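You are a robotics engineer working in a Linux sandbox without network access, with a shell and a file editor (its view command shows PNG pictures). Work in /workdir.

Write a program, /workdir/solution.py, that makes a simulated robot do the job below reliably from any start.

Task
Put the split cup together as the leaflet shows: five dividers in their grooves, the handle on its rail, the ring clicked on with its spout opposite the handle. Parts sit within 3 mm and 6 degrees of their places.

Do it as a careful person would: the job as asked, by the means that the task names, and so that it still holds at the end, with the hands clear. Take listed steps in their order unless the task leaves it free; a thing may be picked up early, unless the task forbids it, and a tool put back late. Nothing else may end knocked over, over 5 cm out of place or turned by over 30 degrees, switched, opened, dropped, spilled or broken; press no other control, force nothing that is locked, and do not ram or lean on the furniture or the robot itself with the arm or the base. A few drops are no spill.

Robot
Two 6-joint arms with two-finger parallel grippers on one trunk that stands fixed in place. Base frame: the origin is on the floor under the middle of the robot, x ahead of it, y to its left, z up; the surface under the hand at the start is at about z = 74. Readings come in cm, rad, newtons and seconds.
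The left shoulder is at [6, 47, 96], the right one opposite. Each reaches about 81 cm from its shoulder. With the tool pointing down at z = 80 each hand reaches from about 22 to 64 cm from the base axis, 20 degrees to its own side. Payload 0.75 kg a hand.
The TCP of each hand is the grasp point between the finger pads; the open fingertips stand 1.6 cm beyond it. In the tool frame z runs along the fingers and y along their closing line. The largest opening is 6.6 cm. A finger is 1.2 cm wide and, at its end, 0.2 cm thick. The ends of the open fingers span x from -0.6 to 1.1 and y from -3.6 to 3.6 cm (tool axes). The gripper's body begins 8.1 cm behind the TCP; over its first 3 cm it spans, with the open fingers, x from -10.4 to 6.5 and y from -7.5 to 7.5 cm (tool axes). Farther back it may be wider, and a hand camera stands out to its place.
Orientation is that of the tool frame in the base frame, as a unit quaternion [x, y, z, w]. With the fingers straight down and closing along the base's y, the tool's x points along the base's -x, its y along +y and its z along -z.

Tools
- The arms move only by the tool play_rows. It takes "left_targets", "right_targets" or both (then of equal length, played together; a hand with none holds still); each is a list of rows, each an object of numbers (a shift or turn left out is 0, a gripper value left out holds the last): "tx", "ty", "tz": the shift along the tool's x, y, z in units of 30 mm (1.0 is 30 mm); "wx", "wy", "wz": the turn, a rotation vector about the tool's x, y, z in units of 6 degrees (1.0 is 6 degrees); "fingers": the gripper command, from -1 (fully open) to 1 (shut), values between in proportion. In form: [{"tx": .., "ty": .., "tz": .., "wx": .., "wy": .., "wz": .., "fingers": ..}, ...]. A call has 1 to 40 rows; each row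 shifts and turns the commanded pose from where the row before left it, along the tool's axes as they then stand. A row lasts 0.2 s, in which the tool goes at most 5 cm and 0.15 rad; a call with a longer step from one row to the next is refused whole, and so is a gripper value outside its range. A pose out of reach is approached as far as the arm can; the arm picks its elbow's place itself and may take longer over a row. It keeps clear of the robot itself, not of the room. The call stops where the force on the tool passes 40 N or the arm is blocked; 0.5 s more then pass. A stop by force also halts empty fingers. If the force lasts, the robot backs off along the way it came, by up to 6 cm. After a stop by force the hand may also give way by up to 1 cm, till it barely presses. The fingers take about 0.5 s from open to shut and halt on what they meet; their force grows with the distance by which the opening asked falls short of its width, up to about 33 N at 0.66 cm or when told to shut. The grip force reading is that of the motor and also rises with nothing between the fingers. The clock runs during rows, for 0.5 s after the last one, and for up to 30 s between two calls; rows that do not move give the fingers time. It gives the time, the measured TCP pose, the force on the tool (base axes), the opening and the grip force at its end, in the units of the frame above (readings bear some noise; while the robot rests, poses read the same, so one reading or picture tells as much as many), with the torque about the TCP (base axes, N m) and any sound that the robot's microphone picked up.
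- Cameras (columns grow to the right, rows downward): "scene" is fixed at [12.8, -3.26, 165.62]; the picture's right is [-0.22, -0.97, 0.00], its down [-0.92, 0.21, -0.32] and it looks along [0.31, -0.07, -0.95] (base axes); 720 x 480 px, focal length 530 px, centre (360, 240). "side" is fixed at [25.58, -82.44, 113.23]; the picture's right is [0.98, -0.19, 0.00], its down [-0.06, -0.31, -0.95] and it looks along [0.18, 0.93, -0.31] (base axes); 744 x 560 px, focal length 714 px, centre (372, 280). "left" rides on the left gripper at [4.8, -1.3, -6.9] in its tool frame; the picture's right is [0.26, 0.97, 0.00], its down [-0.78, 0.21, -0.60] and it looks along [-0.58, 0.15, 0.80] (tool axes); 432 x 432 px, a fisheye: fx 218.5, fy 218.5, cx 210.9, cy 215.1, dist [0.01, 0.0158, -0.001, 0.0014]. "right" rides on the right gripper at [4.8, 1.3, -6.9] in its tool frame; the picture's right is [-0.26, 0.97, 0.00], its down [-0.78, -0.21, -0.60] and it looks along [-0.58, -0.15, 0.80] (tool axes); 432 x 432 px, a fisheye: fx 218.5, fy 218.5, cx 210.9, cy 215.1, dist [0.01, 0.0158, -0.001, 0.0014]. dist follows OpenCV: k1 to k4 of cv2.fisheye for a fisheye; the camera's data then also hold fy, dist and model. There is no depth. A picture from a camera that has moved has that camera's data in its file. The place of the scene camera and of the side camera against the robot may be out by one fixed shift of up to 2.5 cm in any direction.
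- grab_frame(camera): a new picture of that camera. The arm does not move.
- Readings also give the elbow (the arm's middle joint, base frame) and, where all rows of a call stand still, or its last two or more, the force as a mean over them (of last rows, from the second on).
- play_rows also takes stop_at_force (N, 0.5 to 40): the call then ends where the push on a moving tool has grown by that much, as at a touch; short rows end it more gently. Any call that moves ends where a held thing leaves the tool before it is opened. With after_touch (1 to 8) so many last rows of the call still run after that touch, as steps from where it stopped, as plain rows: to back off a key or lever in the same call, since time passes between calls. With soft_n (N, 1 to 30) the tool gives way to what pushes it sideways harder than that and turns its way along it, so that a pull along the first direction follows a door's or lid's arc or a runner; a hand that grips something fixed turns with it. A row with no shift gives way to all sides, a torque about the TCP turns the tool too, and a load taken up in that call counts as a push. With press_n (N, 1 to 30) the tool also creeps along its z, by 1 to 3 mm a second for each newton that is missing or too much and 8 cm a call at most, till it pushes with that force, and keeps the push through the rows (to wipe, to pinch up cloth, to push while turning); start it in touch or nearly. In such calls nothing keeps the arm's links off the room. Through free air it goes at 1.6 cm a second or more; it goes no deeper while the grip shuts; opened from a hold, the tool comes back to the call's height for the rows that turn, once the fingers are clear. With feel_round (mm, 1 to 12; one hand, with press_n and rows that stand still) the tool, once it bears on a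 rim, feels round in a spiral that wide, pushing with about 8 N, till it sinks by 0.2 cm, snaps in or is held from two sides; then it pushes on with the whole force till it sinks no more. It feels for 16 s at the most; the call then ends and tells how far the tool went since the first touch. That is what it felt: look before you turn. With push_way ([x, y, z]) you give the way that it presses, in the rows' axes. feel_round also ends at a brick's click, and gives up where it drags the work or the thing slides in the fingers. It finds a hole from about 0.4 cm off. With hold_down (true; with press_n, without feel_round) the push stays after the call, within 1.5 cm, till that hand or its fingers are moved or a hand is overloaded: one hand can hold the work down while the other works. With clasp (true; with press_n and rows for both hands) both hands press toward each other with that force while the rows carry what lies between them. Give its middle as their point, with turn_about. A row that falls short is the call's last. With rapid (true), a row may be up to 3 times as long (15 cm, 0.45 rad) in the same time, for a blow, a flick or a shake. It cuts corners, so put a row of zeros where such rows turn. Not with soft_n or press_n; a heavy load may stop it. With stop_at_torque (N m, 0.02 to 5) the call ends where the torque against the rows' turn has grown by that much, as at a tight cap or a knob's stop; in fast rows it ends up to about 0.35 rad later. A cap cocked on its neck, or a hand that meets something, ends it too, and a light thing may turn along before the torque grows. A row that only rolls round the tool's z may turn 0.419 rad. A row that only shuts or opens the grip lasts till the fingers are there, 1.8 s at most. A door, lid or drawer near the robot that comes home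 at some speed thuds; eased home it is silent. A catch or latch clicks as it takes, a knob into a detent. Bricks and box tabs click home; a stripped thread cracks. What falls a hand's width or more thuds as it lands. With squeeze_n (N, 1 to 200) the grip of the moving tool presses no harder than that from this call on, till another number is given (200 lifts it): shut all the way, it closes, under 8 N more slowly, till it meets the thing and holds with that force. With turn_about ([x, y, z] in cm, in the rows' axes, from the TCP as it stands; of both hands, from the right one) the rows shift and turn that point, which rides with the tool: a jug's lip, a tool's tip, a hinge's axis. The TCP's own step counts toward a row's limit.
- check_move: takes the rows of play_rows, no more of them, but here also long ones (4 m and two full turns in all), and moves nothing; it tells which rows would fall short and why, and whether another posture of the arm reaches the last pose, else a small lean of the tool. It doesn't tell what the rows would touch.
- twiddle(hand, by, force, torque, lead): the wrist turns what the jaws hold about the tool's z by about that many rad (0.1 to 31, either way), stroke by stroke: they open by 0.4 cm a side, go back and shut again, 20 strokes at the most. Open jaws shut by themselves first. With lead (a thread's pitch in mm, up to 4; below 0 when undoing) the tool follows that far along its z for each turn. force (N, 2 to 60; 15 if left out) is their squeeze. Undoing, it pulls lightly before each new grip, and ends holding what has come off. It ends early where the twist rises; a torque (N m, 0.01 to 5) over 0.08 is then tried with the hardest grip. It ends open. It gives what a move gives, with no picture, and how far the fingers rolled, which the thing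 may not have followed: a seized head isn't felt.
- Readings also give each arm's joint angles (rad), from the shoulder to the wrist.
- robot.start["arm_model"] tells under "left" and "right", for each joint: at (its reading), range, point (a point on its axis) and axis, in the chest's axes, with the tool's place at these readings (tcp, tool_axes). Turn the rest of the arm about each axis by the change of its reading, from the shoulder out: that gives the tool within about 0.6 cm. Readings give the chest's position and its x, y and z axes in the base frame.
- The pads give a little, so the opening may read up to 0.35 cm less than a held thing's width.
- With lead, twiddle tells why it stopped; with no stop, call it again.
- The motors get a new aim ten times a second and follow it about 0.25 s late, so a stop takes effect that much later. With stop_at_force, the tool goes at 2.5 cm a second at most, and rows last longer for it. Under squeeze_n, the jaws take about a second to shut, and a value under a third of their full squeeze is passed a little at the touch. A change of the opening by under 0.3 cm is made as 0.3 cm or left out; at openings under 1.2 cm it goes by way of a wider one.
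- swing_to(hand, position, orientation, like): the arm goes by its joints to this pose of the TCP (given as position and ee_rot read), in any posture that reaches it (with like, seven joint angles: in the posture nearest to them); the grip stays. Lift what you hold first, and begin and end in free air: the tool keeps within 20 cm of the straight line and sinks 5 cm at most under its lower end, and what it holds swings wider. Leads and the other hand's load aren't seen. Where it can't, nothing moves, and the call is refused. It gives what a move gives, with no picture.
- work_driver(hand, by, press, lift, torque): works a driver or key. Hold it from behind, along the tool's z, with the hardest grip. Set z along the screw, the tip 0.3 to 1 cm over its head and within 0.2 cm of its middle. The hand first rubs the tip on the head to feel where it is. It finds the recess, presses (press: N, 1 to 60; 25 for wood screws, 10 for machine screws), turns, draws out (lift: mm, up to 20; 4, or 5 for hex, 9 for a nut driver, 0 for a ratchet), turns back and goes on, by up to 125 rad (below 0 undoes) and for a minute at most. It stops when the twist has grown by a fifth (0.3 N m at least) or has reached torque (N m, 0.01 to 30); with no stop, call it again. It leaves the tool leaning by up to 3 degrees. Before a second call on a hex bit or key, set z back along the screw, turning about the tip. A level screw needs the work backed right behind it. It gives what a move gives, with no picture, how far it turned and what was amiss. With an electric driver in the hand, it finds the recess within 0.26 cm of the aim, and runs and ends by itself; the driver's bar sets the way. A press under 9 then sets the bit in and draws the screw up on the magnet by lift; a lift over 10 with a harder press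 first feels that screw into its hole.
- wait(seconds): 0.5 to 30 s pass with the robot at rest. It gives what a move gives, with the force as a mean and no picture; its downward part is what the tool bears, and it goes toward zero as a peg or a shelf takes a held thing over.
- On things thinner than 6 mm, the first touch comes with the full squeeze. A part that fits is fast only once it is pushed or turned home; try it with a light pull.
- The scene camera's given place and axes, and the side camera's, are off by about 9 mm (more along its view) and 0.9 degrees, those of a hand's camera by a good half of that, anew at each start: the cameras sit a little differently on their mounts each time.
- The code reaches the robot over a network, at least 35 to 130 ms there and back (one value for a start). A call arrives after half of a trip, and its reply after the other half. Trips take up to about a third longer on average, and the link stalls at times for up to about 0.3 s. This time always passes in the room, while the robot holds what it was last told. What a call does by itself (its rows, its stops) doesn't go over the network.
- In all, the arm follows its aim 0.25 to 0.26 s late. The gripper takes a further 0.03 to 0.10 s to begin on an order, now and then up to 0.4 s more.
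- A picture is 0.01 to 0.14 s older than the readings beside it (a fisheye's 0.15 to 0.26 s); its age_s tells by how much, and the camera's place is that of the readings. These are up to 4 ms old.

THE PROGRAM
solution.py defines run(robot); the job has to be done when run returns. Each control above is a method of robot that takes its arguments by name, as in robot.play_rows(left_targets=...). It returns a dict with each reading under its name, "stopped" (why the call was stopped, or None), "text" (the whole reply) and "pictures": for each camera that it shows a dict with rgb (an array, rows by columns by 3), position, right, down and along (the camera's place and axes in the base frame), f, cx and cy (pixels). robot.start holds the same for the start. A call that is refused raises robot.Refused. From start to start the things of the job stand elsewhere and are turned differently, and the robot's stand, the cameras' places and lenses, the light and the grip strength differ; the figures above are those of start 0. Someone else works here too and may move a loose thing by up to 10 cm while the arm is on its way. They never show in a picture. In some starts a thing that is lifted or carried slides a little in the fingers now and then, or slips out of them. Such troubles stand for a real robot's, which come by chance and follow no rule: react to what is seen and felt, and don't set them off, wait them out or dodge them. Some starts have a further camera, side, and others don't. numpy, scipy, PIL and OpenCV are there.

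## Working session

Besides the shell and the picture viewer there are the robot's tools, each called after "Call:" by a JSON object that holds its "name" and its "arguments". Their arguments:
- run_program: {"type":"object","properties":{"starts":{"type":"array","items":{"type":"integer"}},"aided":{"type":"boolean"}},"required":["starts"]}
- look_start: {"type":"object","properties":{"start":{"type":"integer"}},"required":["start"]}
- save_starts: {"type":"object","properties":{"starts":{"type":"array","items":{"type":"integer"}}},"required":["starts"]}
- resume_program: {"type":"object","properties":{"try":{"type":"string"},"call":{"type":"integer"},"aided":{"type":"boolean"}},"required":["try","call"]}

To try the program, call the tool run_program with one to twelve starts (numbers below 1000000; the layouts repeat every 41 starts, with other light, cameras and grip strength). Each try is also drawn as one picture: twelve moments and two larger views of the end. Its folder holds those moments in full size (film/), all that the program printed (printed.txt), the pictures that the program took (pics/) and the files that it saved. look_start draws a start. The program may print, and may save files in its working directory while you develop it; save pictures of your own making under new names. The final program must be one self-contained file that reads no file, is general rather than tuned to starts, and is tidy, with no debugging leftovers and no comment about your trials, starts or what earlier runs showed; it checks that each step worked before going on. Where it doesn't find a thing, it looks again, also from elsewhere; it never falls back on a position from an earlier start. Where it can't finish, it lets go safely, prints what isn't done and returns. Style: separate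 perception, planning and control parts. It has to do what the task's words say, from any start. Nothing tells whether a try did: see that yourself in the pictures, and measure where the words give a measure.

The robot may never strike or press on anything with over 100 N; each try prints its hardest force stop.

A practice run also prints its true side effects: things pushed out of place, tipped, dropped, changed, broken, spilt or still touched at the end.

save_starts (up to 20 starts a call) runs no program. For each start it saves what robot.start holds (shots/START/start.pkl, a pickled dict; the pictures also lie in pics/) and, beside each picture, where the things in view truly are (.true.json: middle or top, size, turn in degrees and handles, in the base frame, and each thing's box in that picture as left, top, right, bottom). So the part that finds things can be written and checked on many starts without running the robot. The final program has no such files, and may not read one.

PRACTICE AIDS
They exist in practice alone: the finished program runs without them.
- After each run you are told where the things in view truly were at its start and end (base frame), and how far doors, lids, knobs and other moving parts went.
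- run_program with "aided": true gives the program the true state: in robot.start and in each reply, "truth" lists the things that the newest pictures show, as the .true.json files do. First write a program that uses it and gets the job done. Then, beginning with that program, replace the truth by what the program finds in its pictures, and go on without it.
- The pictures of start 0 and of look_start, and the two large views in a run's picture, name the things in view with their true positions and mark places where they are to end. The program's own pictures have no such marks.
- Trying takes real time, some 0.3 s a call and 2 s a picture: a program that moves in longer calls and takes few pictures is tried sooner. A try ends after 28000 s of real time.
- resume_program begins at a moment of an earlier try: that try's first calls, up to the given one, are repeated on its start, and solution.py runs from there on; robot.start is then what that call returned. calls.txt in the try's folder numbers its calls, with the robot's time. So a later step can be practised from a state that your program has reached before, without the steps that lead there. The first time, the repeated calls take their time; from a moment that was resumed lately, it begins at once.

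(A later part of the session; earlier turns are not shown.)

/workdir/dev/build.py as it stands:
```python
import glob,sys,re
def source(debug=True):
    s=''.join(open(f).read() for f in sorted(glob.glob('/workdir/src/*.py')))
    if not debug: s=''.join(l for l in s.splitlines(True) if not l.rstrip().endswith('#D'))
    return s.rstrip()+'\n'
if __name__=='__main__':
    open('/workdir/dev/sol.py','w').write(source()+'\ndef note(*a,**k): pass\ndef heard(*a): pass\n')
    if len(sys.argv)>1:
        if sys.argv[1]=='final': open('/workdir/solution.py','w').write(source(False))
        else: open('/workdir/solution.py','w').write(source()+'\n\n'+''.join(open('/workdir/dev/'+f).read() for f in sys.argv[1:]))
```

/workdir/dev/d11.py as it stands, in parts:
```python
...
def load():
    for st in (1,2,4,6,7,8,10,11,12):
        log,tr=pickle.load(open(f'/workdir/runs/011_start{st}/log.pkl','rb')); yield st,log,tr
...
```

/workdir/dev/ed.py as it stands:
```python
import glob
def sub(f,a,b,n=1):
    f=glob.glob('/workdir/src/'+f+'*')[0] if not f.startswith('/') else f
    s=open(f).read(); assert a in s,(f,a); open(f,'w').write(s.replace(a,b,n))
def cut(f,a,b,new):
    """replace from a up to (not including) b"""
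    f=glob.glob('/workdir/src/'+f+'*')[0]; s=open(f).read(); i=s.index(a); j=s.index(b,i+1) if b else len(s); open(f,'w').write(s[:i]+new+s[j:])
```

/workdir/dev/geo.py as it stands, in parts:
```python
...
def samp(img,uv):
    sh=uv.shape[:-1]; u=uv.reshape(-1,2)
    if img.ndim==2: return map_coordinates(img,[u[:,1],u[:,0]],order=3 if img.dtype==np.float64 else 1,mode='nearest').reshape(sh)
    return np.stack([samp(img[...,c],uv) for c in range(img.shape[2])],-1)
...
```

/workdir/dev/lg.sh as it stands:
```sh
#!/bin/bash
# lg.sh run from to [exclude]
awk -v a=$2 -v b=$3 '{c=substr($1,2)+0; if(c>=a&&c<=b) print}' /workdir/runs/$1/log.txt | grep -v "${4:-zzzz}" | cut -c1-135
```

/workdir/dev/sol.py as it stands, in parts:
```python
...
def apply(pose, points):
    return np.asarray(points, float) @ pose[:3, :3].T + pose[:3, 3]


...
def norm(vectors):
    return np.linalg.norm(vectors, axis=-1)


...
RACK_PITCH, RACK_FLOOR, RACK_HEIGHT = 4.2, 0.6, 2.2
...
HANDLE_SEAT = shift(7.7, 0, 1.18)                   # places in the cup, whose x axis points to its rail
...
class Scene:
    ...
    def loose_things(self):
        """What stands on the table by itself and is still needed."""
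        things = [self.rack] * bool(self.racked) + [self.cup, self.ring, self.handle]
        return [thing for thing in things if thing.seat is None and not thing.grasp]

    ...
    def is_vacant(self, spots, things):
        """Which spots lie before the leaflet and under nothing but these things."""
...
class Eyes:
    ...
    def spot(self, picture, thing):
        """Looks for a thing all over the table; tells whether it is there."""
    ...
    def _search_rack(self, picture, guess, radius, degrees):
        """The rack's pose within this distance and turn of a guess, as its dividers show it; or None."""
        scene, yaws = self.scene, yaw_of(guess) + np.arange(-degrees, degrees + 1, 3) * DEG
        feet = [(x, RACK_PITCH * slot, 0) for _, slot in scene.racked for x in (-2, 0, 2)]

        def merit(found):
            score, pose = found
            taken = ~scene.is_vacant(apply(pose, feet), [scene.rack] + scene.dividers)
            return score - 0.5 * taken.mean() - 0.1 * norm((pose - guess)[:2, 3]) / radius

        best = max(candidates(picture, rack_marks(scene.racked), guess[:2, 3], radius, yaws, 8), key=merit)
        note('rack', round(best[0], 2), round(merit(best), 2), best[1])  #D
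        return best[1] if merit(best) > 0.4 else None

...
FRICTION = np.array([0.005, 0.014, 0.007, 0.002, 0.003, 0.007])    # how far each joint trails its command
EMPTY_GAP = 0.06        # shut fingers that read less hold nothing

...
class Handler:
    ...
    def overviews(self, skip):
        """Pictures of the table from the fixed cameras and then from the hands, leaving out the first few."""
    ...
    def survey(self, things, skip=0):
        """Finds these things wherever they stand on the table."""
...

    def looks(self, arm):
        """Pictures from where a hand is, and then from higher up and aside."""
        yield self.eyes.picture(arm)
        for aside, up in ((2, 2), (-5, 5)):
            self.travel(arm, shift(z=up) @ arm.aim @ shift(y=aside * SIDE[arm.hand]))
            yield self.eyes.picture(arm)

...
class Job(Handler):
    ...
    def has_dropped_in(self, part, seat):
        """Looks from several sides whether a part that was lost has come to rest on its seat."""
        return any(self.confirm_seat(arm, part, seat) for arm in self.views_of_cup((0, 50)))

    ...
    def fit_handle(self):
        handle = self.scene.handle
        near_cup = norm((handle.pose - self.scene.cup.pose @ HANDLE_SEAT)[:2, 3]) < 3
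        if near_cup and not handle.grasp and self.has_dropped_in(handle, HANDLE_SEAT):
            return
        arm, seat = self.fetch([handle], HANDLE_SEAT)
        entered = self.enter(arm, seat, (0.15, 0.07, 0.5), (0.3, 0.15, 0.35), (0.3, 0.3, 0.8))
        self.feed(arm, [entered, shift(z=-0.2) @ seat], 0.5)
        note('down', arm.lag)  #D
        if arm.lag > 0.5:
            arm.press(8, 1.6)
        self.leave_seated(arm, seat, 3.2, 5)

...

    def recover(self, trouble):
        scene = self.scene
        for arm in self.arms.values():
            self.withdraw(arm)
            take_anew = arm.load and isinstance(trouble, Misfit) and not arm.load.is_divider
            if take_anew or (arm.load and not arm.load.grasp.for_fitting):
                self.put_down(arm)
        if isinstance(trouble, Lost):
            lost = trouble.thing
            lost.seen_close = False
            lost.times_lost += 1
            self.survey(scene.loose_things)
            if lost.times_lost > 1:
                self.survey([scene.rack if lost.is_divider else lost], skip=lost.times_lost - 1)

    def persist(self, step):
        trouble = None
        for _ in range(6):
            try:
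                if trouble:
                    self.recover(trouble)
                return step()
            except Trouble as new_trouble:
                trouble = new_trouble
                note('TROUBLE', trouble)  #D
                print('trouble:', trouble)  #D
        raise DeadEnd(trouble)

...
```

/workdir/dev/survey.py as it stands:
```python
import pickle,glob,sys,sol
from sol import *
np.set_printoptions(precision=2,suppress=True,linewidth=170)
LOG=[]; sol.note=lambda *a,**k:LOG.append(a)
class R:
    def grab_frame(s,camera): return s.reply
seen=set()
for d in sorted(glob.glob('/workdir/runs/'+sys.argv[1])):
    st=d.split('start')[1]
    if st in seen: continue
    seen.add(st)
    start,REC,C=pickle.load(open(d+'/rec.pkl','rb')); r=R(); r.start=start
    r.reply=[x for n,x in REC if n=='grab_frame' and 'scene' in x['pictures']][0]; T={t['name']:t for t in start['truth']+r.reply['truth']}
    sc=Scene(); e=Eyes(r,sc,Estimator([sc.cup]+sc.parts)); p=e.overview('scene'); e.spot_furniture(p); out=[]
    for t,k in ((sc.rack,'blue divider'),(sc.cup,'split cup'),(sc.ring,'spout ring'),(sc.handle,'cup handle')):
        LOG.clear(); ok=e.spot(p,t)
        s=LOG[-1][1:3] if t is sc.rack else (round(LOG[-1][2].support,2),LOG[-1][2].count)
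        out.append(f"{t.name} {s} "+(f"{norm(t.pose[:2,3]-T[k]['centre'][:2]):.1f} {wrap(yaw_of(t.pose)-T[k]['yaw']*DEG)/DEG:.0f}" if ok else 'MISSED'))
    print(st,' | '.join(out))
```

Call:
{"name": "run_program", "arguments": {"starts": [4,7,10,11,12,13,15,16], "aided": true}}

```text
start 4: the program ran to its end; ended at 740 s after 398 calls; force stops 0; side effects: none; picture: runs/025_start4/film.png
truly, at the start (base frame, cm): split cup middle [39.2, 2.1, 78.2], turned -121.0 degrees; blue divider middle [29.3, 23.5, 78.5], turned -123.0 degrees; yellow divider middle [36.4, 18.7, 78.5], turned -123.0 degrees; yellow divider middle [22.4, 27.9, 78.5], turned -123.0 degrees; red divider middle [25.7, 25.8, 78.5], turned -123.0 degrees; red divider middle [32.8, 21.1, 78.5], turned -123.0 degrees; cup handle middle [26.7, -9.7, 76.9], turned -109.0 degrees; spout ring middle [30.7, -26.6, 75.3], turned 149.0 degrees; divider rack middle [29.3, 23.4, 75.1], turned -123.0 degrees; split cup leaflet middle [62.8, 0.9, 87.3], turned -97.0 degrees; purple painting middle [40.6, 60.0, 74.8], turned -82.0 degrees; orange squeeze bottle middle [78.1, 37.0, 81.9], turned -90.0 degrees; red painting middle [27.6, 60.0, 74.8], turned -96.0 degrees; teal squeeze bottle middle [76.6, 44.5, 81.9], turned -90.0 degrees
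truly, at the end (base frame, cm): split cup middle [33.3, 2.0, 78.2], turned -58.0 degrees; blue divider middle [33.0, 2.6, 78.4], turned -58.0 degrees; yellow divider middle [34.4, 3.5, 78.4], turned -58.0 degrees; yellow divider middle [31.5, 1.7, 78.4], turned -58.0 degrees; red divider middle [30.2, 0.8, 78.4], turned -58.0 degrees; red divider middle [35.8, 4.3, 78.4], turned -58.0 degrees; cup handle middle [37.1, -4.0, 78.1], turned -58.0 degrees; spout ring middle [32.5, 3.3, 83.1], turned -57.0 degrees; red painting middle [27.6, 60.0, 74.8], turned -96.0 degrees; purple painting middle [40.6, 60.0, 74.8], turned -82.0 degrees; hub disc middle [45.6, -68.5, 74.7], turned -90.0 degrees; spindle knob middle [52.6, -62.5, 74.9], turned -90.0 degrees
fault false_neg
trouble: the blue divider isn't on its seat
trouble: the yellow divider isn't on its seat
trouble: the yellow divider isn't on its seat
trouble: the red divider isn't on its seat
trouble: the rack can't be found
trouble: the red divider isn't on its seat
trouble: the handle isn't on its seat
The split cup is put together.
calls 398 t 739.8 cpu 49

start 7: the program ran to its end; ended at 311 s after 178 calls; force stops 0; side effects: none; picture: runs/025_start7/film.png
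truly, at the start (base frame, cm): split cup middle [47.7, -5.2, 78.2], turned 154.0 degrees; blue divider middle [43.8, 18.6, 78.5], turned -106.0 degrees; yellow divider middle [52.1, 16.2, 78.5], turned -106.0 degrees; yellow divider middle [36.0, 20.9, 78.5], turned -106.0 degrees; red divider middle [39.8, 19.8, 78.5], turned -106.0 degrees; red divider middle [47.9, 17.4, 78.5], turned -106.0 degrees; cup handle middle [28.7, -18.6, 76.9], turned -177.0 degrees; spout ring middle [41.1, -22.9, 75.3], turned -161.0 degrees; divider rack middle [43.9, 18.6, 75.1], turned -106.0 degrees; split cup leaflet middle [69.7, 1.1, 87.3], turned -99.0 degrees
truly, at the end (base frame, cm): split cup middle [30.1, -3.9, 78.2], turned 117.0 degrees; blue divider middle [30.4, -4.4, 78.4], turned -63.0 degrees; yellow divider middle [26.5, 61.7, 75.0], turned 1.0 degrees; yellow divider middle [35.5, 21.1, 78.5], turned -106.0 degrees; red divider middle [39.5, 19.9, 78.5], turned -106.0 degrees; red divider middle [47.8, 17.5, 78.5], turned -106.0 degrees; cup handle middle [28.7, -18.6, 76.9], turned -177.0 degrees; spout ring middle [41.1, -22.9, 75.3], turned -161.0 degrees; red painting middle [32.6, 55.0, 74.8], turned -96.0 degrees; purple painting middle [45.6, 55.0, 74.8], turned -82.0 degrees; hub disc middle [50.6, -73.5, 74.7], turned -90.0 degrees; spindle knob middle [57.6, -67.5, 74.9], turned -90.0 degrees
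fault div_lift
trouble: the yellow divider slipped out of the fingers
trouble: the yellow divider isn't where it was
trouble: the yellow divider isn't where it was
trouble: the yellow divider isn't where it was
trouble: the yellow divider isn't where it was
trouble: the yellow divider isn't where it was
Stopped because the yellow divider isn't where it was.  Not fitted: yellow divider, yellow divider, red divider, red divider, handle, ring.
calls 178 t 310.5 cpu 22

start 10: the program ran to its end; ended at 520 s after 315 calls; force stops 0; side effects: none; picture: runs/025_start10/film.png
truly, at the start (base frame, cm): split cup middle [30.9, -9.9, 78.2], turned -133.0 degrees; blue divider middle [37.8, 11.0, 78.5], turned -109.0 degrees; yellow divider middle [46.0, 8.2, 78.5], turned -109.0 degrees; yellow divider middle [30.1, 13.7, 78.5], turned -109.0 degrees; red divider middle [33.9, 12.4, 78.5], turned -109.0 degrees; red divider middle [41.8, 9.7, 78.5], turned -109.0 degrees; cup handle middle [26.7, -26.8, 76.9], turned -44.0 degrees; spout ring middle [39.1, -26.9, 75.3], turned 73.0 degrees; divider rack middle [37.9, 11.0, 75.1], turned -109.0 degrees; split cup leaflet middle [64.0, -14.1, 87.3], turned -86.0 degrees; red painting middle [32.6, 45.0, 74.8], turned -96.0 degrees; purple painting middle [45.6, 45.0, 74.8], turned -82.0 degrees
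truly, at the end (base frame, cm): split cup middle [31.2, -4.0, 78.2], turned 113.0 degrees; blue divider middle [31.4, -4.6, 78.4], turned -67.0 degrees; yellow divider middle [29.9, -5.2, 78.4], turned -67.0 degrees; yellow divider middle [33.0, -4.0, 78.4], turned -67.0 degrees; red divider middle [34.5, -3.4, 78.4], turned -67.0 degrees; red divider middle [28.4, -6.0, 78.4], turned -67.0 degrees; cup handle middle [28.4, 2.5, 78.1], turned 113.0 degrees; spout ring middle [31.8, -5.5, 83.1], turned 113.0 degrees; red painting middle [32.6, 45.0, 74.8], turned -96.0 degrees; purple painting middle [45.6, 45.0, 74.8], turned -82.0 degrees; blue painting middle [32.6, 90.0, 74.8], turned -86.0 degrees
fault cup_late
trouble: the cup has to be taken another way
trouble: the cup is out of the left arm's reach
trouble: the cup has to be taken another way
The split cup is put together.
calls 315 t 520.3 cpu 39

start 11: the program ran to its end; ended at 615 s after 370 calls; force stops 0; side effects: none; picture: runs/025_start11/film.png
truly, at the start (base frame, cm): split cup middle [52.7, 5.8, 78.2], turned 110.0 degrees; blue divider middle [53.6, 26.9, 78.5], turned -98.0 degrees; yellow divider middle [62.1, 25.7, 78.5], turned -98.0 degrees; yellow divider middle [45.4, 27.9, 78.5], turned -98.0 degrees; red divider middle [49.4, 27.4, 78.5], turned -98.0 degrees; red divider middle [57.7, 26.3, 78.5], turned -98.0 degrees; cup handle middle [40.6, -10.1, 76.9], turned 20.0 degrees; spout ring middle [56.2, -17.4, 75.3], turned -127.0 degrees; divider rack middle [53.7, 26.8, 75.1], turned -98.0 degrees; red painting middle [42.6, 60.0, 74.8], turned -96.0 degrees; purple painting middle [55.6, 60.0, 74.8], turned -82.0 degrees
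truly, at the end (base frame, cm): split cup middle [38.3, -0.7, 78.2], turned -36.0 degrees; blue divider middle [37.8, -0.4, 78.4], turned -36.0 degrees; yellow divider middle [36.8, -1.7, 78.4], turned -36.0 degrees; yellow divider middle [38.8, 1.0, 78.4], turned -36.0 degrees; red divider middle [35.9, -3.0, 78.4], turned -36.0 degrees; red divider middle [39.8, 2.3, 78.4], turned -36.0 degrees; cup handle middle [44.0, -4.8, 78.1], turned -36.0 degrees; spout ring middle [37.0, 0.3, 83.1], turned -36.0 degrees; red painting middle [42.6, 60.0, 74.8], turned -96.0 degrees; purple painting middle [55.6, 60.0, 74.8], turned -82.0 degrees
fault rack_late
trouble: the cup has to be taken another way
trouble: the red divider has to be taken another way
The split cup is put together.
calls 370 t 614.8 cpu 43

start 12: the program ran to its end; ended at 567 s after 344 calls; force stops 0; side effects: none; picture: runs/025_start12/film.png
truly, at the start (base frame, cm): split cup middle [31.1, -8.3, 78.2], turned 175.0 degrees; blue divider middle [31.9, 20.0, 78.5], turned -74.0 degrees; yellow divider middle [40.2, 22.3, 78.5], turned -74.0 degrees; yellow divider middle [24.0, 17.7, 78.5], turned -74.0 degrees; red divider middle [27.8, 18.8, 78.5], turned -74.0 degrees; red divider middle [35.9, 21.1, 78.5], turned -74.0 degrees; cup handle middle [35.8, 2.9, 76.9], turned 137.0 degrees; spout ring middle [45.4, -8.9, 75.3], turned 89.0 degrees; divider rack middle [32.0, 20.0, 75.1], turned -74.0 degrees; split cup leaflet middle [68.5, -14.9, 87.3], turned -82.0 degrees; purple painting middle [40.6, 55.0, 74.8], turned -82.0 degrees; red painting middle [27.6, 55.0, 74.8], turned -96.0 degrees; orange squeeze bottle middle [78.1, 32.0, 81.9], turned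 -90.0 degrees; teal squeeze bottle middle [76.6, 39.5, 81.9], turned -90.0 degrees
truly, at the end (base frame, cm): split cup middle [29.8, -31.9, 78.2], turned 58.0 degrees; blue divider middle [29.5, -32.4, 78.4], turned -122.0 degrees; yellow divider middle [28.0, -31.5, 78.4], turned -122.0 degrees; yellow divider middle [30.9, -33.3, 78.4], turned -122.0 degrees; red divider middle [32.3, -34.3, 78.4], turned -122.0 degrees; red divider middle [26.7, -30.7, 78.4], turned -122.0 degrees; cup handle middle [33.6, -25.9, 78.1], turned 58.0 degrees; spout ring middle [29.0, -33.2, 83.1], turned 57.0 degrees; red painting middle [27.6, 55.0, 74.8], turned -96.0 degrees; purple painting middle [40.6, 55.0, 74.8], turned -82.0 degrees; hub disc middle [45.6, -73.5, 74.7], turned -90.0 degrees; spindle knob middle [52.6, -67.5, 74.9], turned -90.0 degrees
fault handle_moved
trouble: the handle has to be taken another way
The split cup is put together.
calls 344 t 567.1 cpu 47

start 13: the program ran to its end; ended at 494 s after 290 calls; force stops 0; side effects: none; picture: runs/025_start13/film.png
truly, at the start (base frame, cm): split cup middle [45.4, 7.7, 78.2], turned 85.0 degrees; blue divider middle [44.9, 25.2, 78.5], turned -94.0 degrees; yellow divider middle [53.5, 24.7, 78.5], turned -94.0 degrees; yellow divider middle [36.7, 25.8, 78.5], turned -94.0 degrees; red divider middle [40.7, 25.5, 78.5], turned -94.0 degrees; red divider middle [49.1, 25.0, 78.5], turned -94.0 degrees; cup handle middle [35.1, 9.3, 76.9], turned -82.0 degrees; spout ring middle [33.6, -9.4, 75.3], turned 36.0 degrees; divider rack middle [45.0, 25.2, 75.1], turned -94.0 degrees
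truly, at the end (base frame, cm): split cup middle [26.6, 3.2, 78.2], turned -100.0 degrees; blue divider middle [26.6, 3.8, 78.4], turned -100.0 degrees; yellow divider middle [28.3, 3.5, 78.4], turned -100.0 degrees; yellow divider middle [25.0, 4.2, 78.4], turned -100.0 degrees; red divider middle [23.4, 4.3, 78.4], turned -100.0 degrees; red divider middle [29.9, 3.3, 78.4], turned -100.0 degrees; cup handle middle [25.4, -3.7, 78.1], turned -100.0 degrees; spout ring middle [26.8, 4.8, 83.1], turned -100.0 degrees; red painting middle [27.6, 65.0, 74.8], turned -96.0 degrees; purple painting middle [40.6, 65.0, 74.8], turned -82.0 degrees; hub disc middle [45.6, -63.5, 74.7], turned -90.0 degrees; spindle knob middle [52.6, -57.5, 74.9], turned -90.0 degrees
fault cup_at_ring
The split cup is put together.
calls 290 t 494.4 cpu 32

start 15: the program ran to its end; ended at 526 s after 305 calls; force stops 0; side effects: none; picture: runs/025_start15/film.png
truly, at the start (base frame, cm): split cup middle [45.7, -7.6, 78.2], turned -117.0 degrees; blue divider middle [29.3, 15.3, 78.5], turned -113.0 degrees; yellow divider middle [37.2, 11.9, 78.5], turned -113.0 degrees; yellow divider middle [21.7, 18.5, 78.5], turned -113.0 degrees; red divider middle [25.4, 17.0, 78.5], turned -113.0 degrees; red divider middle [33.1, 13.7, 78.5], turned -113.0 degrees; cup handle middle [27.1, -32.5, 76.9], turned 143.0 degrees; spout ring middle [26.1, -15.6, 75.3], turned 94.0 degrees; divider rack middle [29.4, 15.3, 75.1], turned -113.0 degrees; split cup leaflet middle [71.4, -8.9, 87.3], turned -89.0 degrees
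truly, at the end (base frame, cm): split cup middle [47.7, -5.3, 78.2], turned -118.0 degrees; blue divider middle [47.9, -4.8, 78.4], turned -118.0 degrees; yellow divider middle [49.5, -5.5, 78.4], turned -118.0 degrees; yellow divider middle [46.5, -3.9, 78.4], turned -118.0 degrees; red divider middle [45.1, -3.1, 78.4], turned -118.0 degrees; red divider middle [50.9, -6.2, 78.4], turned -118.0 degrees; cup handle middle [44.4, -11.5, 78.1], turned -118.0 degrees; spout ring middle [48.4, -3.9, 83.1], turned -117.0 degrees; red painting middle [27.6, 50.0, 74.8], turned -96.0 degrees; purple painting middle [40.6, 50.0, 74.8], turned -82.0 degrees; hub disc middle [45.6, -78.5, 74.7], turned -90.0 degrees; spindle knob middle [52.6, -72.5, 74.9], turned -90.0 degrees
fault cup_at_handle
trouble: the cup is out of the right arm's reach
trouble: the cup has to be taken another way
The split cup is put together.
calls 305 t 525.9 cpu 34

start 16: the program ran to its end; ended at 465 s after 302 calls; force stops 0; side effects: none; picture: runs/025_start16/film.png
truly, at the start (base frame, cm): split cup middle [36.0, 6.5, 78.2], turned 118.0 degrees; blue divider middle [35.7, 26.8, 78.5], turned -70.0 degrees; yellow divider middle [43.8, 29.7, 78.5], turned -70.0 degrees; yellow divider middle [28.0, 24.1, 78.5], turned -70.0 degrees; red divider middle [31.7, 25.4, 78.5], turned -70.0 degrees; red divider middle [39.7, 28.2, 78.5], turned -70.0 degrees; cup handle middle [35.6, -7.8, 76.9], turned -49.0 degrees; spout ring middle [30.0, -23.9, 75.3], turned 87.0 degrees; divider rack middle [35.8, 26.9, 75.1], turned -70.0 degrees; split cup leaflet middle [68.0, 8.9, 87.3], turned -81.0 degrees; purple painting middle [40.6, 60.0, 74.8], turned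 -82.0 degrees; red painting middle [27.6, 60.0, 74.8], turned -96.0 degrees; teal squeeze bottle middle [76.6, 44.5, 81.9], turned -90.0 degrees
truly, at the end (base frame, cm): split cup middle [29.3, 0.9, 78.2], turned 123.0 degrees; blue divider middle [29.6, 0.3, 78.4], turned -57.0 degrees; yellow divider middle [28.2, -0.6, 78.4], turned -57.0 degrees; yellow divider middle [31.0, 1.3, 78.4], turned -57.0 degrees; red divider middle [32.5, 2.1, 78.4], turned -57.0 degrees; red divider middle [26.9, -1.5, 78.4], turned -56.0 degrees; cup handle middle [25.4, 6.8, 78.1], turned 123.0 degrees; spout ring middle [30.2, -0.4, 83.1], turned 123.0 degrees; red painting middle [27.6, 60.0, 74.8], turned -96.0 degrees; purple painting middle [40.6, 60.0, 74.8], turned -82.0 degrees; hub disc middle [45.6, -68.5, 74.7], turned -90.0 degrees; spindle knob middle [52.6, -62.5, 74.9], turned -90.0 degrees; divider rack middle [35.5, 26.8, 75.1], turned -71.0 degrees
fault rack_mid
trouble: the yellow divider has to be taken another way
The split cup is put together.
calls 302 t 464.5 cpu 32
```

```bash
cd /workdir/dev; ./lg.sh 025_start7 100 135 "TRUTH.*(red|blue|ring|handle|paint)" | cut -c1-150 | tail -40; grep -n "rack 0" ../runs/025_start4/log.txt | tail -22; python3 - <<'EOF'
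import pickle
M=pickle.load(open('/workdir/runs/025_start7/moves.pkl','rb'))
print([(m[0],m[1],m[6],m[7]) for m in M if 100<m[0]<125])
EOF
```

```text
c100 TROUBLE the yellow divider slipped out of the fingers
c103    TRUTH yellow divider (29.9, 58.4, 101.4, -1.0, 13, 96.6, 106.2)
c103    TRUTH red divider (39.5, 19.9, 78.5, -106.0, 0, 74.6, 82.5)
c103 rack 0.65 0.65 (42.75 19.50 74.00 yaw -108.0 lean 0.0)
c103 spot cup [sup 1.00 n 236] (29.86 -3.26 73.81 yaw 117.5 lean 0.1)
c103 spot ring [sup 0.99 n 229] (39.80 -22.16 74.12 yaw -160.6 lean 0.1)
c103 spot handle [sup 0.96 n 54] (28.17 -17.44 73.99 yaw -178.8 lean 0.1)
c104 REPLY None {'heard': 'thud'} 6.59
c107    TRUTH yellow divider (26.5, 61.7, 75.0, 1.0, 91, 74.0, 75.9)
c107 rack 0.55 0.54 (43.25 19.00 74.00 yaw -105.0 lean 0.0)
c107 locate yellow divider [sup 0.00 n 0] #28
c110 rack 0.60 0.60 (43.25 19.25 74.00 yaw -105.0 lean 0.0)
c110 locate yellow divider [sup 0.07 n 6] #29
c113 rack 0.61 0.61 (43.75 19.00 74.00 yaw -105.0 lean 0.0)
c113 locate yellow divider [sup 0.25 n 18] #30
c113 TROUBLE the yellow divider isn't where it was
c115 rack 0.65 0.65 (42.75 19.50 74.00 yaw -108.0 lean 0.0)
c115 spot cup [sup 1.00 n 236] (29.86 -3.26 73.81 yaw 117.5 lean 0.1)
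c115 spot ring [sup 0.98 n 227] (39.80 -22.17 74.11 yaw -160.6 lean 0.1)
c115 spot handle [sup 0.98 n 54] (28.17 -17.44 73.99 yaw -178.5 lean 0.1)
c116 rack 0.77 0.76 (42.75 20.50 74.00 yaw -93.0 lean 0.0)
c119 rack 0.52 0.51 (43.25 19.50 74.00 yaw -105.0 lean 0.0)
c119 locate yellow divider [sup 0.07 n 7] #31
c122 rack 0.63 0.63 (43.25 19.50 74.00 yaw -105.0 lean 0.0)
c122 locate yellow divider [sup 0.07 n 7] #32
c125 rack 0.54 0.54 (43.50 19.25 74.00 yaw -105.0 lean 0.0)
c125 locate yellow divider [sup 0.01 n 1] #33
c125 TROUBLE the yellow divider isn't where it was
c127 rack 0.65 0.65 (42.75 19.50 74.00 yaw -108.0 lean 0.0)
c127 spot cup [sup 1.00 n 236] (29.86 -3.26 73.81 yaw 117.5 lean 0.1)
c127 spot ring [sup 0.98 n 228] (39.81 -22.17 74.10 yaw -160.5 lean 0.1)
c127 spot handle [sup 0.98 n 55] (28.17 -17.44 73.99 yaw -178.8 lean 0.1)
c130 rack 0.68 0.67 (42.50 19.25 74.00 yaw -105.0 lean 0.0)
c133 rack 0.53 0.52 (43.25 19.25 74.00 yaw -105.0 lean 0.0)
c133 locate yellow divider [sup 0.02 n 2] #34
117:c141 rack 0.58 0.58 (29.25 23.00 74.00 yaw -123.0 lean 0.0)
123:c149 rack 0.92 0.92 (29.50 23.50 74.00 yaw -120.0 lean 0.0)
126:c154 rack 0.91 0.91 (29.50 23.75 74.00 yaw -123.0 lean 0.0)
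176:c192 rack 0.45 0.45 (29.50 23.25 74.00 yaw -123.0 lean 0.0)
182:c200 rack 0.82 0.82 (29.50 23.75 74.00 yaw -123.0 lean 0.0)
228:c240 rack 0.41 0.39 (28.75 22.25 74.00 yaw -123.0 lean 0.0)
229:c240 rack 0.88 0.37 (39.50 7.00 74.00 yaw -57.0 lean 0.0)
233:c241 rack 0.24 0.22 (31.00 25.75 74.00 yaw -126.0 lean 0.0)
234:c241 rack 0.97 0.35 (74.00 30.75 74.00 yaw -147.0 lean 0.0)
235:c245 rack 0.25 0.15 (16.50 24.50 74.00 yaw -165.0 lean 0.0)
236:c245 rack 0.98 0.36 (74.00 29.75 74.00 yaw -165.0 lean 0.0)
237:c249 rack 0.25 0.15 (16.50 24.50 74.00 yaw -165.0 lean 0.0)
238:c249 rack 0.31 0.12 (41.75 3.00 74.00 yaw -108.0 lean 0.0)
239:c253 rack 0.25 0.15 (16.50 24.50 74.00 yaw -165.0 lean 0.0)
240:c253 rack 0.86 0.35 (39.25 6.75 74.00 yaw -57.0 lean 0.0)
241:c257 rack 0.25 0.15 (16.50 24.50 74.00 yaw -165.0 lean 0.0)
242:c257 rack 0.79 0.27 (39.50 6.25 74.00 yaw -63.0 lean 0.0)
243:c261 rack 0.25 0.15 (16.50 24.50 74.00 yaw -165.0 lean 0.0)
244:c261 rack 0.98 0.36 (74.00 32.00 74.00 yaw -171.0 lean 0.0)
245:c265 rack 0.25 0.15 (16.50 24.50 74.00 yaw -165.0 lean 0.0)
246:c265 rack 0.29 -0.33 (74.00 -12.25 74.00 yaw 0.0 lean 0.0)
250:c272 rack 0.66 0.65 (30.00 24.50 74.00 yaw -123.0 lean 0.0)
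[(101, 'left', 0.03, None), (102, 'left', 0.03, None), (104, 'left', 6.59, None), (105, 'left', 6.59, None), (108, 'left', 6.59, None), (111, 'left', 6.59, None), (114, 'left', 6.59, None), (117, 'left', 6.59, None), (120, 'left', 6.59, None), (123, 'left', 6.59, None)]
```

```bash
cd /workdir/dev; python3 - <<'EOF'
import pickle,glob,collections,numpy as np
G=collections.defaultdict(list)
for d in sorted(glob.glob('/workdir/runs/02[1-5]*')):
    M=pickle.load(open(d+'/moves.pkl','rb')); cur=None
    for m in M:
        if m[7]:
            if cur is None: cur=[m[7],[],d[-11:],m[0]]
            cur[1].append(m[6])
        elif cur and m[6]>0.5 or cur and m[6]<0.06:
            v=[g for g in cur[1] if g<cur[1][0]+0.3]
            G[cur[0].split()[-1]].append((min(v),cur[1][0],cur[2],cur[3])); cur=None
for k,v in G.items():
    v.sort(); print(k,len(v),'median',v[len(v)//2][:2]); print('  ',v[:9])
EOF
grep -B3 -A12 "slipped" ../runs/022_start27/log.txt | cut -c1-140
```

```text
divider 267 median (0.12, 0.12)
   [(0.06, 0.13, '/024_start7', 109), (0.1, 0.1, '021_start11', 60), (0.1, 0.1, '021_start11', 97), (0.1, 0.1, '021_start11', 134), (0.1, 0.1, '021_start11', 165), (0.1, 0.1, '021_start11', 202), (0.1, 0.1, '025_start11', 78), (0.1, 0.1, '025_start11', 111), (0.1, 0.1, '025_start11', 151)]
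handle 59 median (1.46, 1.48)
   [(1.36, 1.36, '023_start31', 253), (1.36, 1.36, '025_start11', 284), (1.37, 1.37, '/024_start5', 236), (1.38, 1.38, '023_start32', 236), (1.38, 1.4, '023_start36', 264), (1.39, 1.39, '023_start14', 277), (1.4, 1.4, '/024_start9', 333), (1.4, 1.4, '023_start30', 274), (1.4, 1.4, '023_start37', 263)]
ring 50 median (1.08, 1.08)
   [(1.06, 1.06, '/021_start3', 282), (1.06, 1.06, '/024_start3', 306), (1.06, 1.06, '021_start10', 284), (1.06, 1.06, '025_start10', 294), (1.07, 1.07, '/021_start6', 253), (1.07, 1.07, '/021_start9', 340), (1.07, 1.07, '/024_start9', 365), (1.07, 1.07, '021_start13', 247), (1.07, 1.07, '022_start21', 256)]
cup 43 median (0.25, 0.25)
   [(0.0, 0.25, '022_start27', 39), (0.18, 0.18, '/024_start4', 35), (0.19, 0.21, '/021_start4', 35), (0.2, 0.24, '023_start31', 37), (0.21, 0.21, '025_start11', 42), (0.21, 0.21, '025_start11', 261), (0.22, 0.22, '/025_start4', 35), (0.22, 0.22, '022_start22', 42), (0.22, 0.22, '023_start37', 33)]
c41    TRUTH split cup (48.2, -7.6, 81.4, -59.0, 0, 77.1, 85.7)
c41 grip cup [sup 0.72 n 83] (0.43 -5.01 8.39 yaw -0.0 lean 179.8) #8
c42 REPLY stopped in row 10 (right hand): the held thing left the tool; the commanded pose is now the measured one {} 0.00
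c42 TROUBLE the cup slipped out of the fingers
c44    TRUTH split cup (37.1, -3.5, 78.2, -76.0, 0, 74.0, 82.5)
c44 rack 0.89 (47.50 15.75 74.00 yaw -80.0 lean 0.0)
c44 spot cup [sup 1.00 n 209] (35.88 -1.79 73.84 yaw -77.4 lean 0.1)
c44 spot ring [sup 0.97 n 652] (51.25 -25.08 73.96 yaw -3.6 lean 0.1)
c44 spot handle [sup 0.86 n 141] (38.81 -26.13 73.88 yaw 39.1 lean 0.2)
c47 rack 0.80 (48.75 15.00 74.00 yaw -77.0 lean 0.0)
c47 locate blue divider [sup 0.84 n 111] #9
c52 locate cup [sup 0.88 n 227] #10
c52 examine right 0 0.06 5.26 3.63
c52 cup plan (34.00 -2.00 74.00 yaw -60.0 lean 0.0) right 0.27 1.68 2.57
c55 locate cup [sup 0.92 n 231] #11
c55 examine right 0 0.40 4.03 1.80
```

```bash
cd /workdir/dev; python3 - <<'EOF'
import pickle,re
for r in ['024_start%d'%i for i in (0,1,2,5,6,9)]+['025_start7']:
    L=open(f'/workdir/runs/{r}/log.txt').read(); c=int(re.search(r'c(\d+) INJECT',L)[1])
    REC=pickle.load(open(f'/workdir/runs/{r}/rec.pkl','rb'))[1]
    print(r,[(n[:4],x.get('left_finger_gap'),x.get('right_finger_gap'),x.get('stopped')) for n,x in REC[c-1:c+5]])
EOF
```

```text
024_start0 [('play', 6.6, 0.12, None), ('play', 6.6, 1.02, None), ('play', 6.6, 0.0, None), ('wait', 6.6, 0.0, None), ('play', 6.6, 0.0, None), ('grab', None, None, None)]
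024_start1 [('grab', None, None, None), ('play', 1.03, 6.57, None), ('play', 0.0, 6.57, None), ('wait', 0.0, 6.57, None), ('play', 0.0, 6.57, None), ('grab', None, None, None)]
024_start2 [('grab', None, None, None), ('play', 0.86, 2.35, None), ('play', 0.86, 0.0, None), ('wait', 0.86, 0.0, None), ('play', 0.86, 0.0, None), ('play', 0.86, 0.0, None)]
024_start5 [('play', 3.16, 1.09, None), ('play', 3.16, 1.99, None), ('play', 3.16, 0.0, None), ('wait', 3.16, 0.0, None), ('play', 3.16, 0.0, None), ('grab', None, None, None)]
024_start6 [('play', 0.84, 1.43, None), ('play', 0.84, 2.33, None), ('play', 0.84, 0.0, None), ('wait', 0.84, 0.0, None), ('play', 0.84, 0.0, None), ('grab', None, None, None)]
024_start9 [('play', 6.6, 0.25, None), ('play', 6.6, 1.15, None), ('play', 6.6, 0.0, None), ('wait', 6.6, 0.0, None), ('play', 6.6, 0.0, None), ('play', 6.6, 0.0, None)]
025_start7 [('play', 0.13, 1.44, None), ('play', 1.02, 1.44, None), ('play', 0.03, 1.44, None), ('wait', 0.03, 1.44, None), ('play', 0.03, 1.44, None), ('play', 0.03, 1.44, None)]
```

```bash
cd /workdir/dev; cat > e.py <<'EOF'
from ed import *
sub('50','EMPTY_GAP = 0.06 ','EMPTY_GAP = 0.02 ')
sub('35','''        things = [self.rack] * bool(self.racked) + [self.cup, self.ring, self.handle]''','''        things = [self.cup] + [self.rack] * bool(self.racked) + [self.ring, self.handle]''')
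sub('35','''        feet = [(x, RACK_PITCH * slot, 0) for _, slot in scene.racked for x in (-2, 0, 2)]
''','''        feet = np.array([[(x, RACK_PITCH * slot, 0) for x in (-3, 0, 3)] for _, slot in scene.racked])
''')
sub('35','''            taken = ~scene.is_vacant(apply(pose, feet), [scene.rack] + scene.dividers)
            return score - 0.5 * taken.mean()''','''            taken = ~scene.is_vacant(apply(pose, feet), [scene.rack] + scene.dividers).all(1)
            return score - 0.7 * taken.mean()''')
cut('60','''        if isinstance(trouble, Lost):''','''    def persist''','''        if isinstance(trouble, Lost):
            self.seek(trouble.thing)

''')
sub('60','''    def recover(self, trouble):
        scene = self.scene
''','''    def recover(self, trouble):
''')
sub('60','''    def looks(self, arm):''','''    def seek(self, lost):
        """Looks over the whole table anew, and for a lost thing from a further place each time."""
        lost.seen_close = False
        picture = next(self.overviews(0))
        for thing in self.scene.loose_things:
            self.eyes.spot(picture, thing)
        sought = self.scene.rack if lost.slot is not None else lost
        lost.times_lost += 1
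        if not lost.is_astray:
            self.survey([sought], skip=lost.times_lost - 1)

    def looks(self, arm):''')
EOF
python3 e.py; python3 build.py; sed -i "s/((sc.rack,'blue divider'),(sc.cup,'split cup'),/((sc.cup,'split cup'),(sc.rack,'blue divider'),/" survey.py; python3 survey.py '02[1-5]*' | sed 's/np.float64//' | awk 'NR%3==0 || /MISS/'; python3 survey.py '02[1-5]*' | grep -c "cup (\(0.9\|1.0\)"
```

```text
11 cup (1.0, 208) 1.3 0 | rack (0.78, (0.71)) 1.3 -1 | ring (0.92, 255) 0.8 -1 | handle (0.91, 61) 0.7 -0
24 cup (1.0, 209) 2.7 1 | rack (0.69, (0.66)) 2.8 -1 | ring (0.96, 308) 4.2 1 | handle (0.97, 69) 3.3 0
6 cup (1.0, 208) 2.2 2 | rack (0.73, (0.72)) 1.6 0 | ring (0.97, 194) 1.6 -1 | handle (0.95, 39) 1.4 1
9 cup (0.96, 248) 0.7 0 | rack (0.94, (0.92)) 0.9 0 | ring (0.96, 215) 0.5 0 | handle (0.93, 56) 1.2 1
17 cup (0.99, 207) 2.3 -1 | rack (0.95, (0.88)) 1.6 0 | ring (0.94, 188) 2.9 -0 | handle (1.0, 45) 1.9 0
20 cup (0.96, 248) 0.2 25 | rack (0.78, (0.74)) 1.1 -1 | ring (0.98, 289) 1.4 -0 | handle (0.96, 66) 0.5 0
23 cup (0.95, 246) 1.0 16 | rack (0.93, (0.9)) 1.1 1 | ring (0.99, 217) 1.2 1 | handle (0.98, 51) 1.8 -1
27 cup (0.99, 206) 2.1 -2 | rack (0.9, (0.88)) 1.2 -1 | ring (0.96, 239) 0.9 -1 | handle (0.92, 54) 1.6 -1
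30 cup (0.99, 207) 2.6 0 | rack (0.72, (0.7)) 2.7 -2 | ring (0.95, 225) 3.1 1 | handle (0.85, 41) 2.8 -1
33 cup (0.98, 263) 1.6 -0 | rack (0.85, (0.81)) 2.1 1 | ring (0.97, 203) 2.2 -0 | handle (0.91, 42) 2.2 -2
36 cup (1.0, 209) 3.0 2 | rack (0.77, (0.74)) 2.6 1 | ring (0.96, 248) 3.5 0 | handle (0.91, 53) 2.8 -1
5 cup (0.99, 206) 2.0 -0 | rack (0.85, (0.81)) 2.0 0 | ring (0.97, 244) 3.3 1 | handle (0.85, 47) 2.3 -2
38
```

```bash
cd /workdir/dev; cat > e.py <<'EOF'
from ed import *
sub('60','''        near_cup = norm((handle.pose - self.scene.cup.pose @ HANDLE_SEAT)[:2, 3]) < 3
        if near_cup and not handle.grasp and self.has_dropped_in(handle, HANDLE_SEAT):''','''        lost_at_cup = handle.times_lost and norm((handle.pose - self.scene.cup.pose @ HANDLE_SEAT)[:2, 3]) < 9
        if lost_at_cup and not handle.grasp and self.has_dropped_in(handle, HANDLE_SEAT):''')
EOF
python3 e.py; python3 build.py h_log.py; sed -n 1,60p ../src/30_kinematics.py
```

```text
# ======================================================================================
# Arm model and estimation
# ======================================================================================

SIDE = {"left": -1, "right": 1}
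UPPER_ARM, FOREARM, HAND_LENGTH = np.array([6.0, 0, 30.0]), 30.0, 19.97
JOINT_LOW = np.array([-3.054, -1.815, 0.035, -3.054, -1.833, -3.054])
JOINT_HIGH = np.array([3.054, 1.222, 3.107, 3.054, 2.199, 3.054])
POINTING_DOWN = frame(np.diag([-1.0, 1, -1]))


def shoulder(hand):
    return np.array([6.0, -47.0 * SIDE[hand], 96.0])


def links(hand, joints):
    """The frames after each joint, and last the tool's."""
    side = SIDE[hand]
    axes = (side * Z, Y, Y, side * Z, Y, side * Z)
    arms = (shoulder(hand), (0, 0, 0), UPPER_ARM, FOREARM * Z, (0, 0, 0), (0, 0, 0))
    frames = [np.eye(4)]
    for rotation, arm in zip(Rotation.from_rotvec(np.array(axes) * joints[:, None]).as_matrix(), arms):
        frames.append(frames[-1] @ frame(rotation, arm))
    return frames[1:] + [frames[-1] @ shift(z=HAND_LENGTH)]


def tool_pose(hand, joints):
    return links(hand, joints)[-1]


def joints_for(hand, poses):
    """Joint angles, elbow up, for one or many poses of the tool; a pose too far off gives a straight elbow."""
    side, upper = SIDE[hand], norm(UPPER_ARM)
    wrist = poses[..., :3, 3] - HAND_LENGTH * poses[..., :3, 2] - shoulder(hand)
    kink = np.arctan2(UPPER_ARM[0], UPPER_ARM[2])
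    bend = np.arccos(np.clip((norm(wrist) ** 2 - upper ** 2 - FOREARM ** 2) / (2 * upper * FOREARM), -1, 1))
    azimuth = np.arctan2(wrist[..., 1], wrist[..., 0])
    lift = np.arctan2(norm(wrist[..., :2]), wrist[..., 2]) \
        - np.arctan2(FOREARM * np.sin(bend), upper + FOREARM * np.cos(bend))
    forearm = Rotation.from_euler("ZY", np.stack([azimuth, lift + bend], -1))
    rest = forearm.inv().as_matrix() @ poses[..., :3, :3]
    return np.stack([side * azimuth, lift - kink, bend + kink, side * np.arctan2(rest[..., 1, 2], rest[..., 0, 2]),
                     np.arccos(np.clip(rest[..., 2, 2], -1, 1)), side * np.arctan2(rest[..., 2, 1], -rest[..., 2, 0])], -1)


def nominal_mount(hand):
    """The hand camera's place in the tool's frame."""
    side = SIDE[hand]
    axes = np.array([[-0.2565 * side, 0.9665, 0], [-0.776, -0.206 * side, -0.596], [-0.5768, -0.153 * side, 0.8024]])
    return frame(Rotation.from_matrix(axes.T).as_matrix(), (4.79, 1.27 * side, -6.94))


def reading_error(hand, joints, errors):
    """True minus read joint angles: fixed offsets, and sag under the hand's weight."""
    frames = links(hand, joints)
    weight_at = apply(frames[5], 8 * Z)
    axes = (frames[1][:3, 1], frames[2][:3, 1], SIDE[hand] * frames[3][:3, 2], frames[4][:3, 1])
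    torques = [np.cross(Z, weight_at - joint[:3, 3]) @ axis / 30 for joint, axis in zip(frames[1:], axes)]
    return errors[:6] + np.r_[0, errors[6:] * torques, 0]
```

Call:
{"name": "save_starts", "arguments": {"starts": [100,257,1003,2048,5555,9001,12345,23456,40404,77777,100003,200017,314159,420000,555555,654321,700001,812345,900900,999998]}}

```text
shots/100: start.pkl, pics/000_scene.true.json, pics/000_right.true.json, pics/000_left.true.json, pics/000_side.true.json
shots/257: start.pkl, pics/000_scene.true.json, pics/000_right.true.json, pics/000_left.true.json, pics/000_side.true.json
shots/1003: start.pkl, pics/000_scene.true.json, pics/000_right.true.json, pics/000_left.true.json, pics/000_side.true.json
shots/2048: start.pkl, pics/000_scene.true.json, pics/000_right.true.json, pics/000_left.true.json, pics/000_side.true.json
shots/5555: start.pkl, pics/000_scene.true.json, pics/000_right.true.json, pics/000_left.true.json, pics/000_side.true.json
shots/9001: start.pkl, pics/000_scene.true.json, pics/000_right.true.json, pics/000_left.true.json, pics/000_side.true.json
shots/12345: start.pkl, pics/000_scene.true.json, pics/000_right.true.json, pics/000_left.true.json, pics/000_side.true.json
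shots/23456: start.pkl, pics/000_scene.true.json, pics/000_right.true.json, pics/000_left.true.json, pics/000_side.true.json
shots/40404: start.pkl, pics/000_scene.true.json, pics/000_right.true.json, pics/000_left.true.json, pics/000_side.true.json
shots/77777: start.pkl, pics/000_scene.true.json, pics/000_right.true.json, pics/000_left.true.json, pics/000_side.true.json
shots/100003: start.pkl, pics/000_scene.true.json, pics/000_right.true.json, pics/000_left.true.json, pics/000_side.true.json
shots/200017: start.pkl, pics/000_scene.true.json, pics/000_right.true.json, pics/000_left.true.json, pics/000_side.true.json
shots/314159: start.pkl, pics/000_scene.true.json, pics/000_right.true.json, pics/000_left.true.json, pics/000_side.true.json
shots/420000: start.pkl, pics/000_scene.true.json, pics/000_right.true.json, pics/000_left.true.json, pics/000_side.true.json
shots/555555: start.pkl, pics/000_scene.true.json, pics/000_right.true.json, pics/000_left.true.json, pics/000_side.true.json
shots/654321: start.pkl, pics/000_scene.true.json, pics/000_right.true.json, pics/000_left.true.json, pics/000_side.true.json
shots/700001: start.pkl, pics/000_scene.true.json, pics/000_right.true.json, pics/000_left.true.json, pics/000_side.true.json
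shots/812345: start.pkl, pics/000_scene.true.json, pics/000_right.true.json, pics/000_left.true.json, pics/000_side.true.json
shots/900900: start.pkl, pics/000_scene.true.json, pics/000_right.true.json, pics/000_left.true.json, pics/000_side.true.json
shots/999998: start.pkl, pics/000_scene.true.json, pics/000_right.true.json, pics/000_left.true.json, pics/000_side.true.json
```

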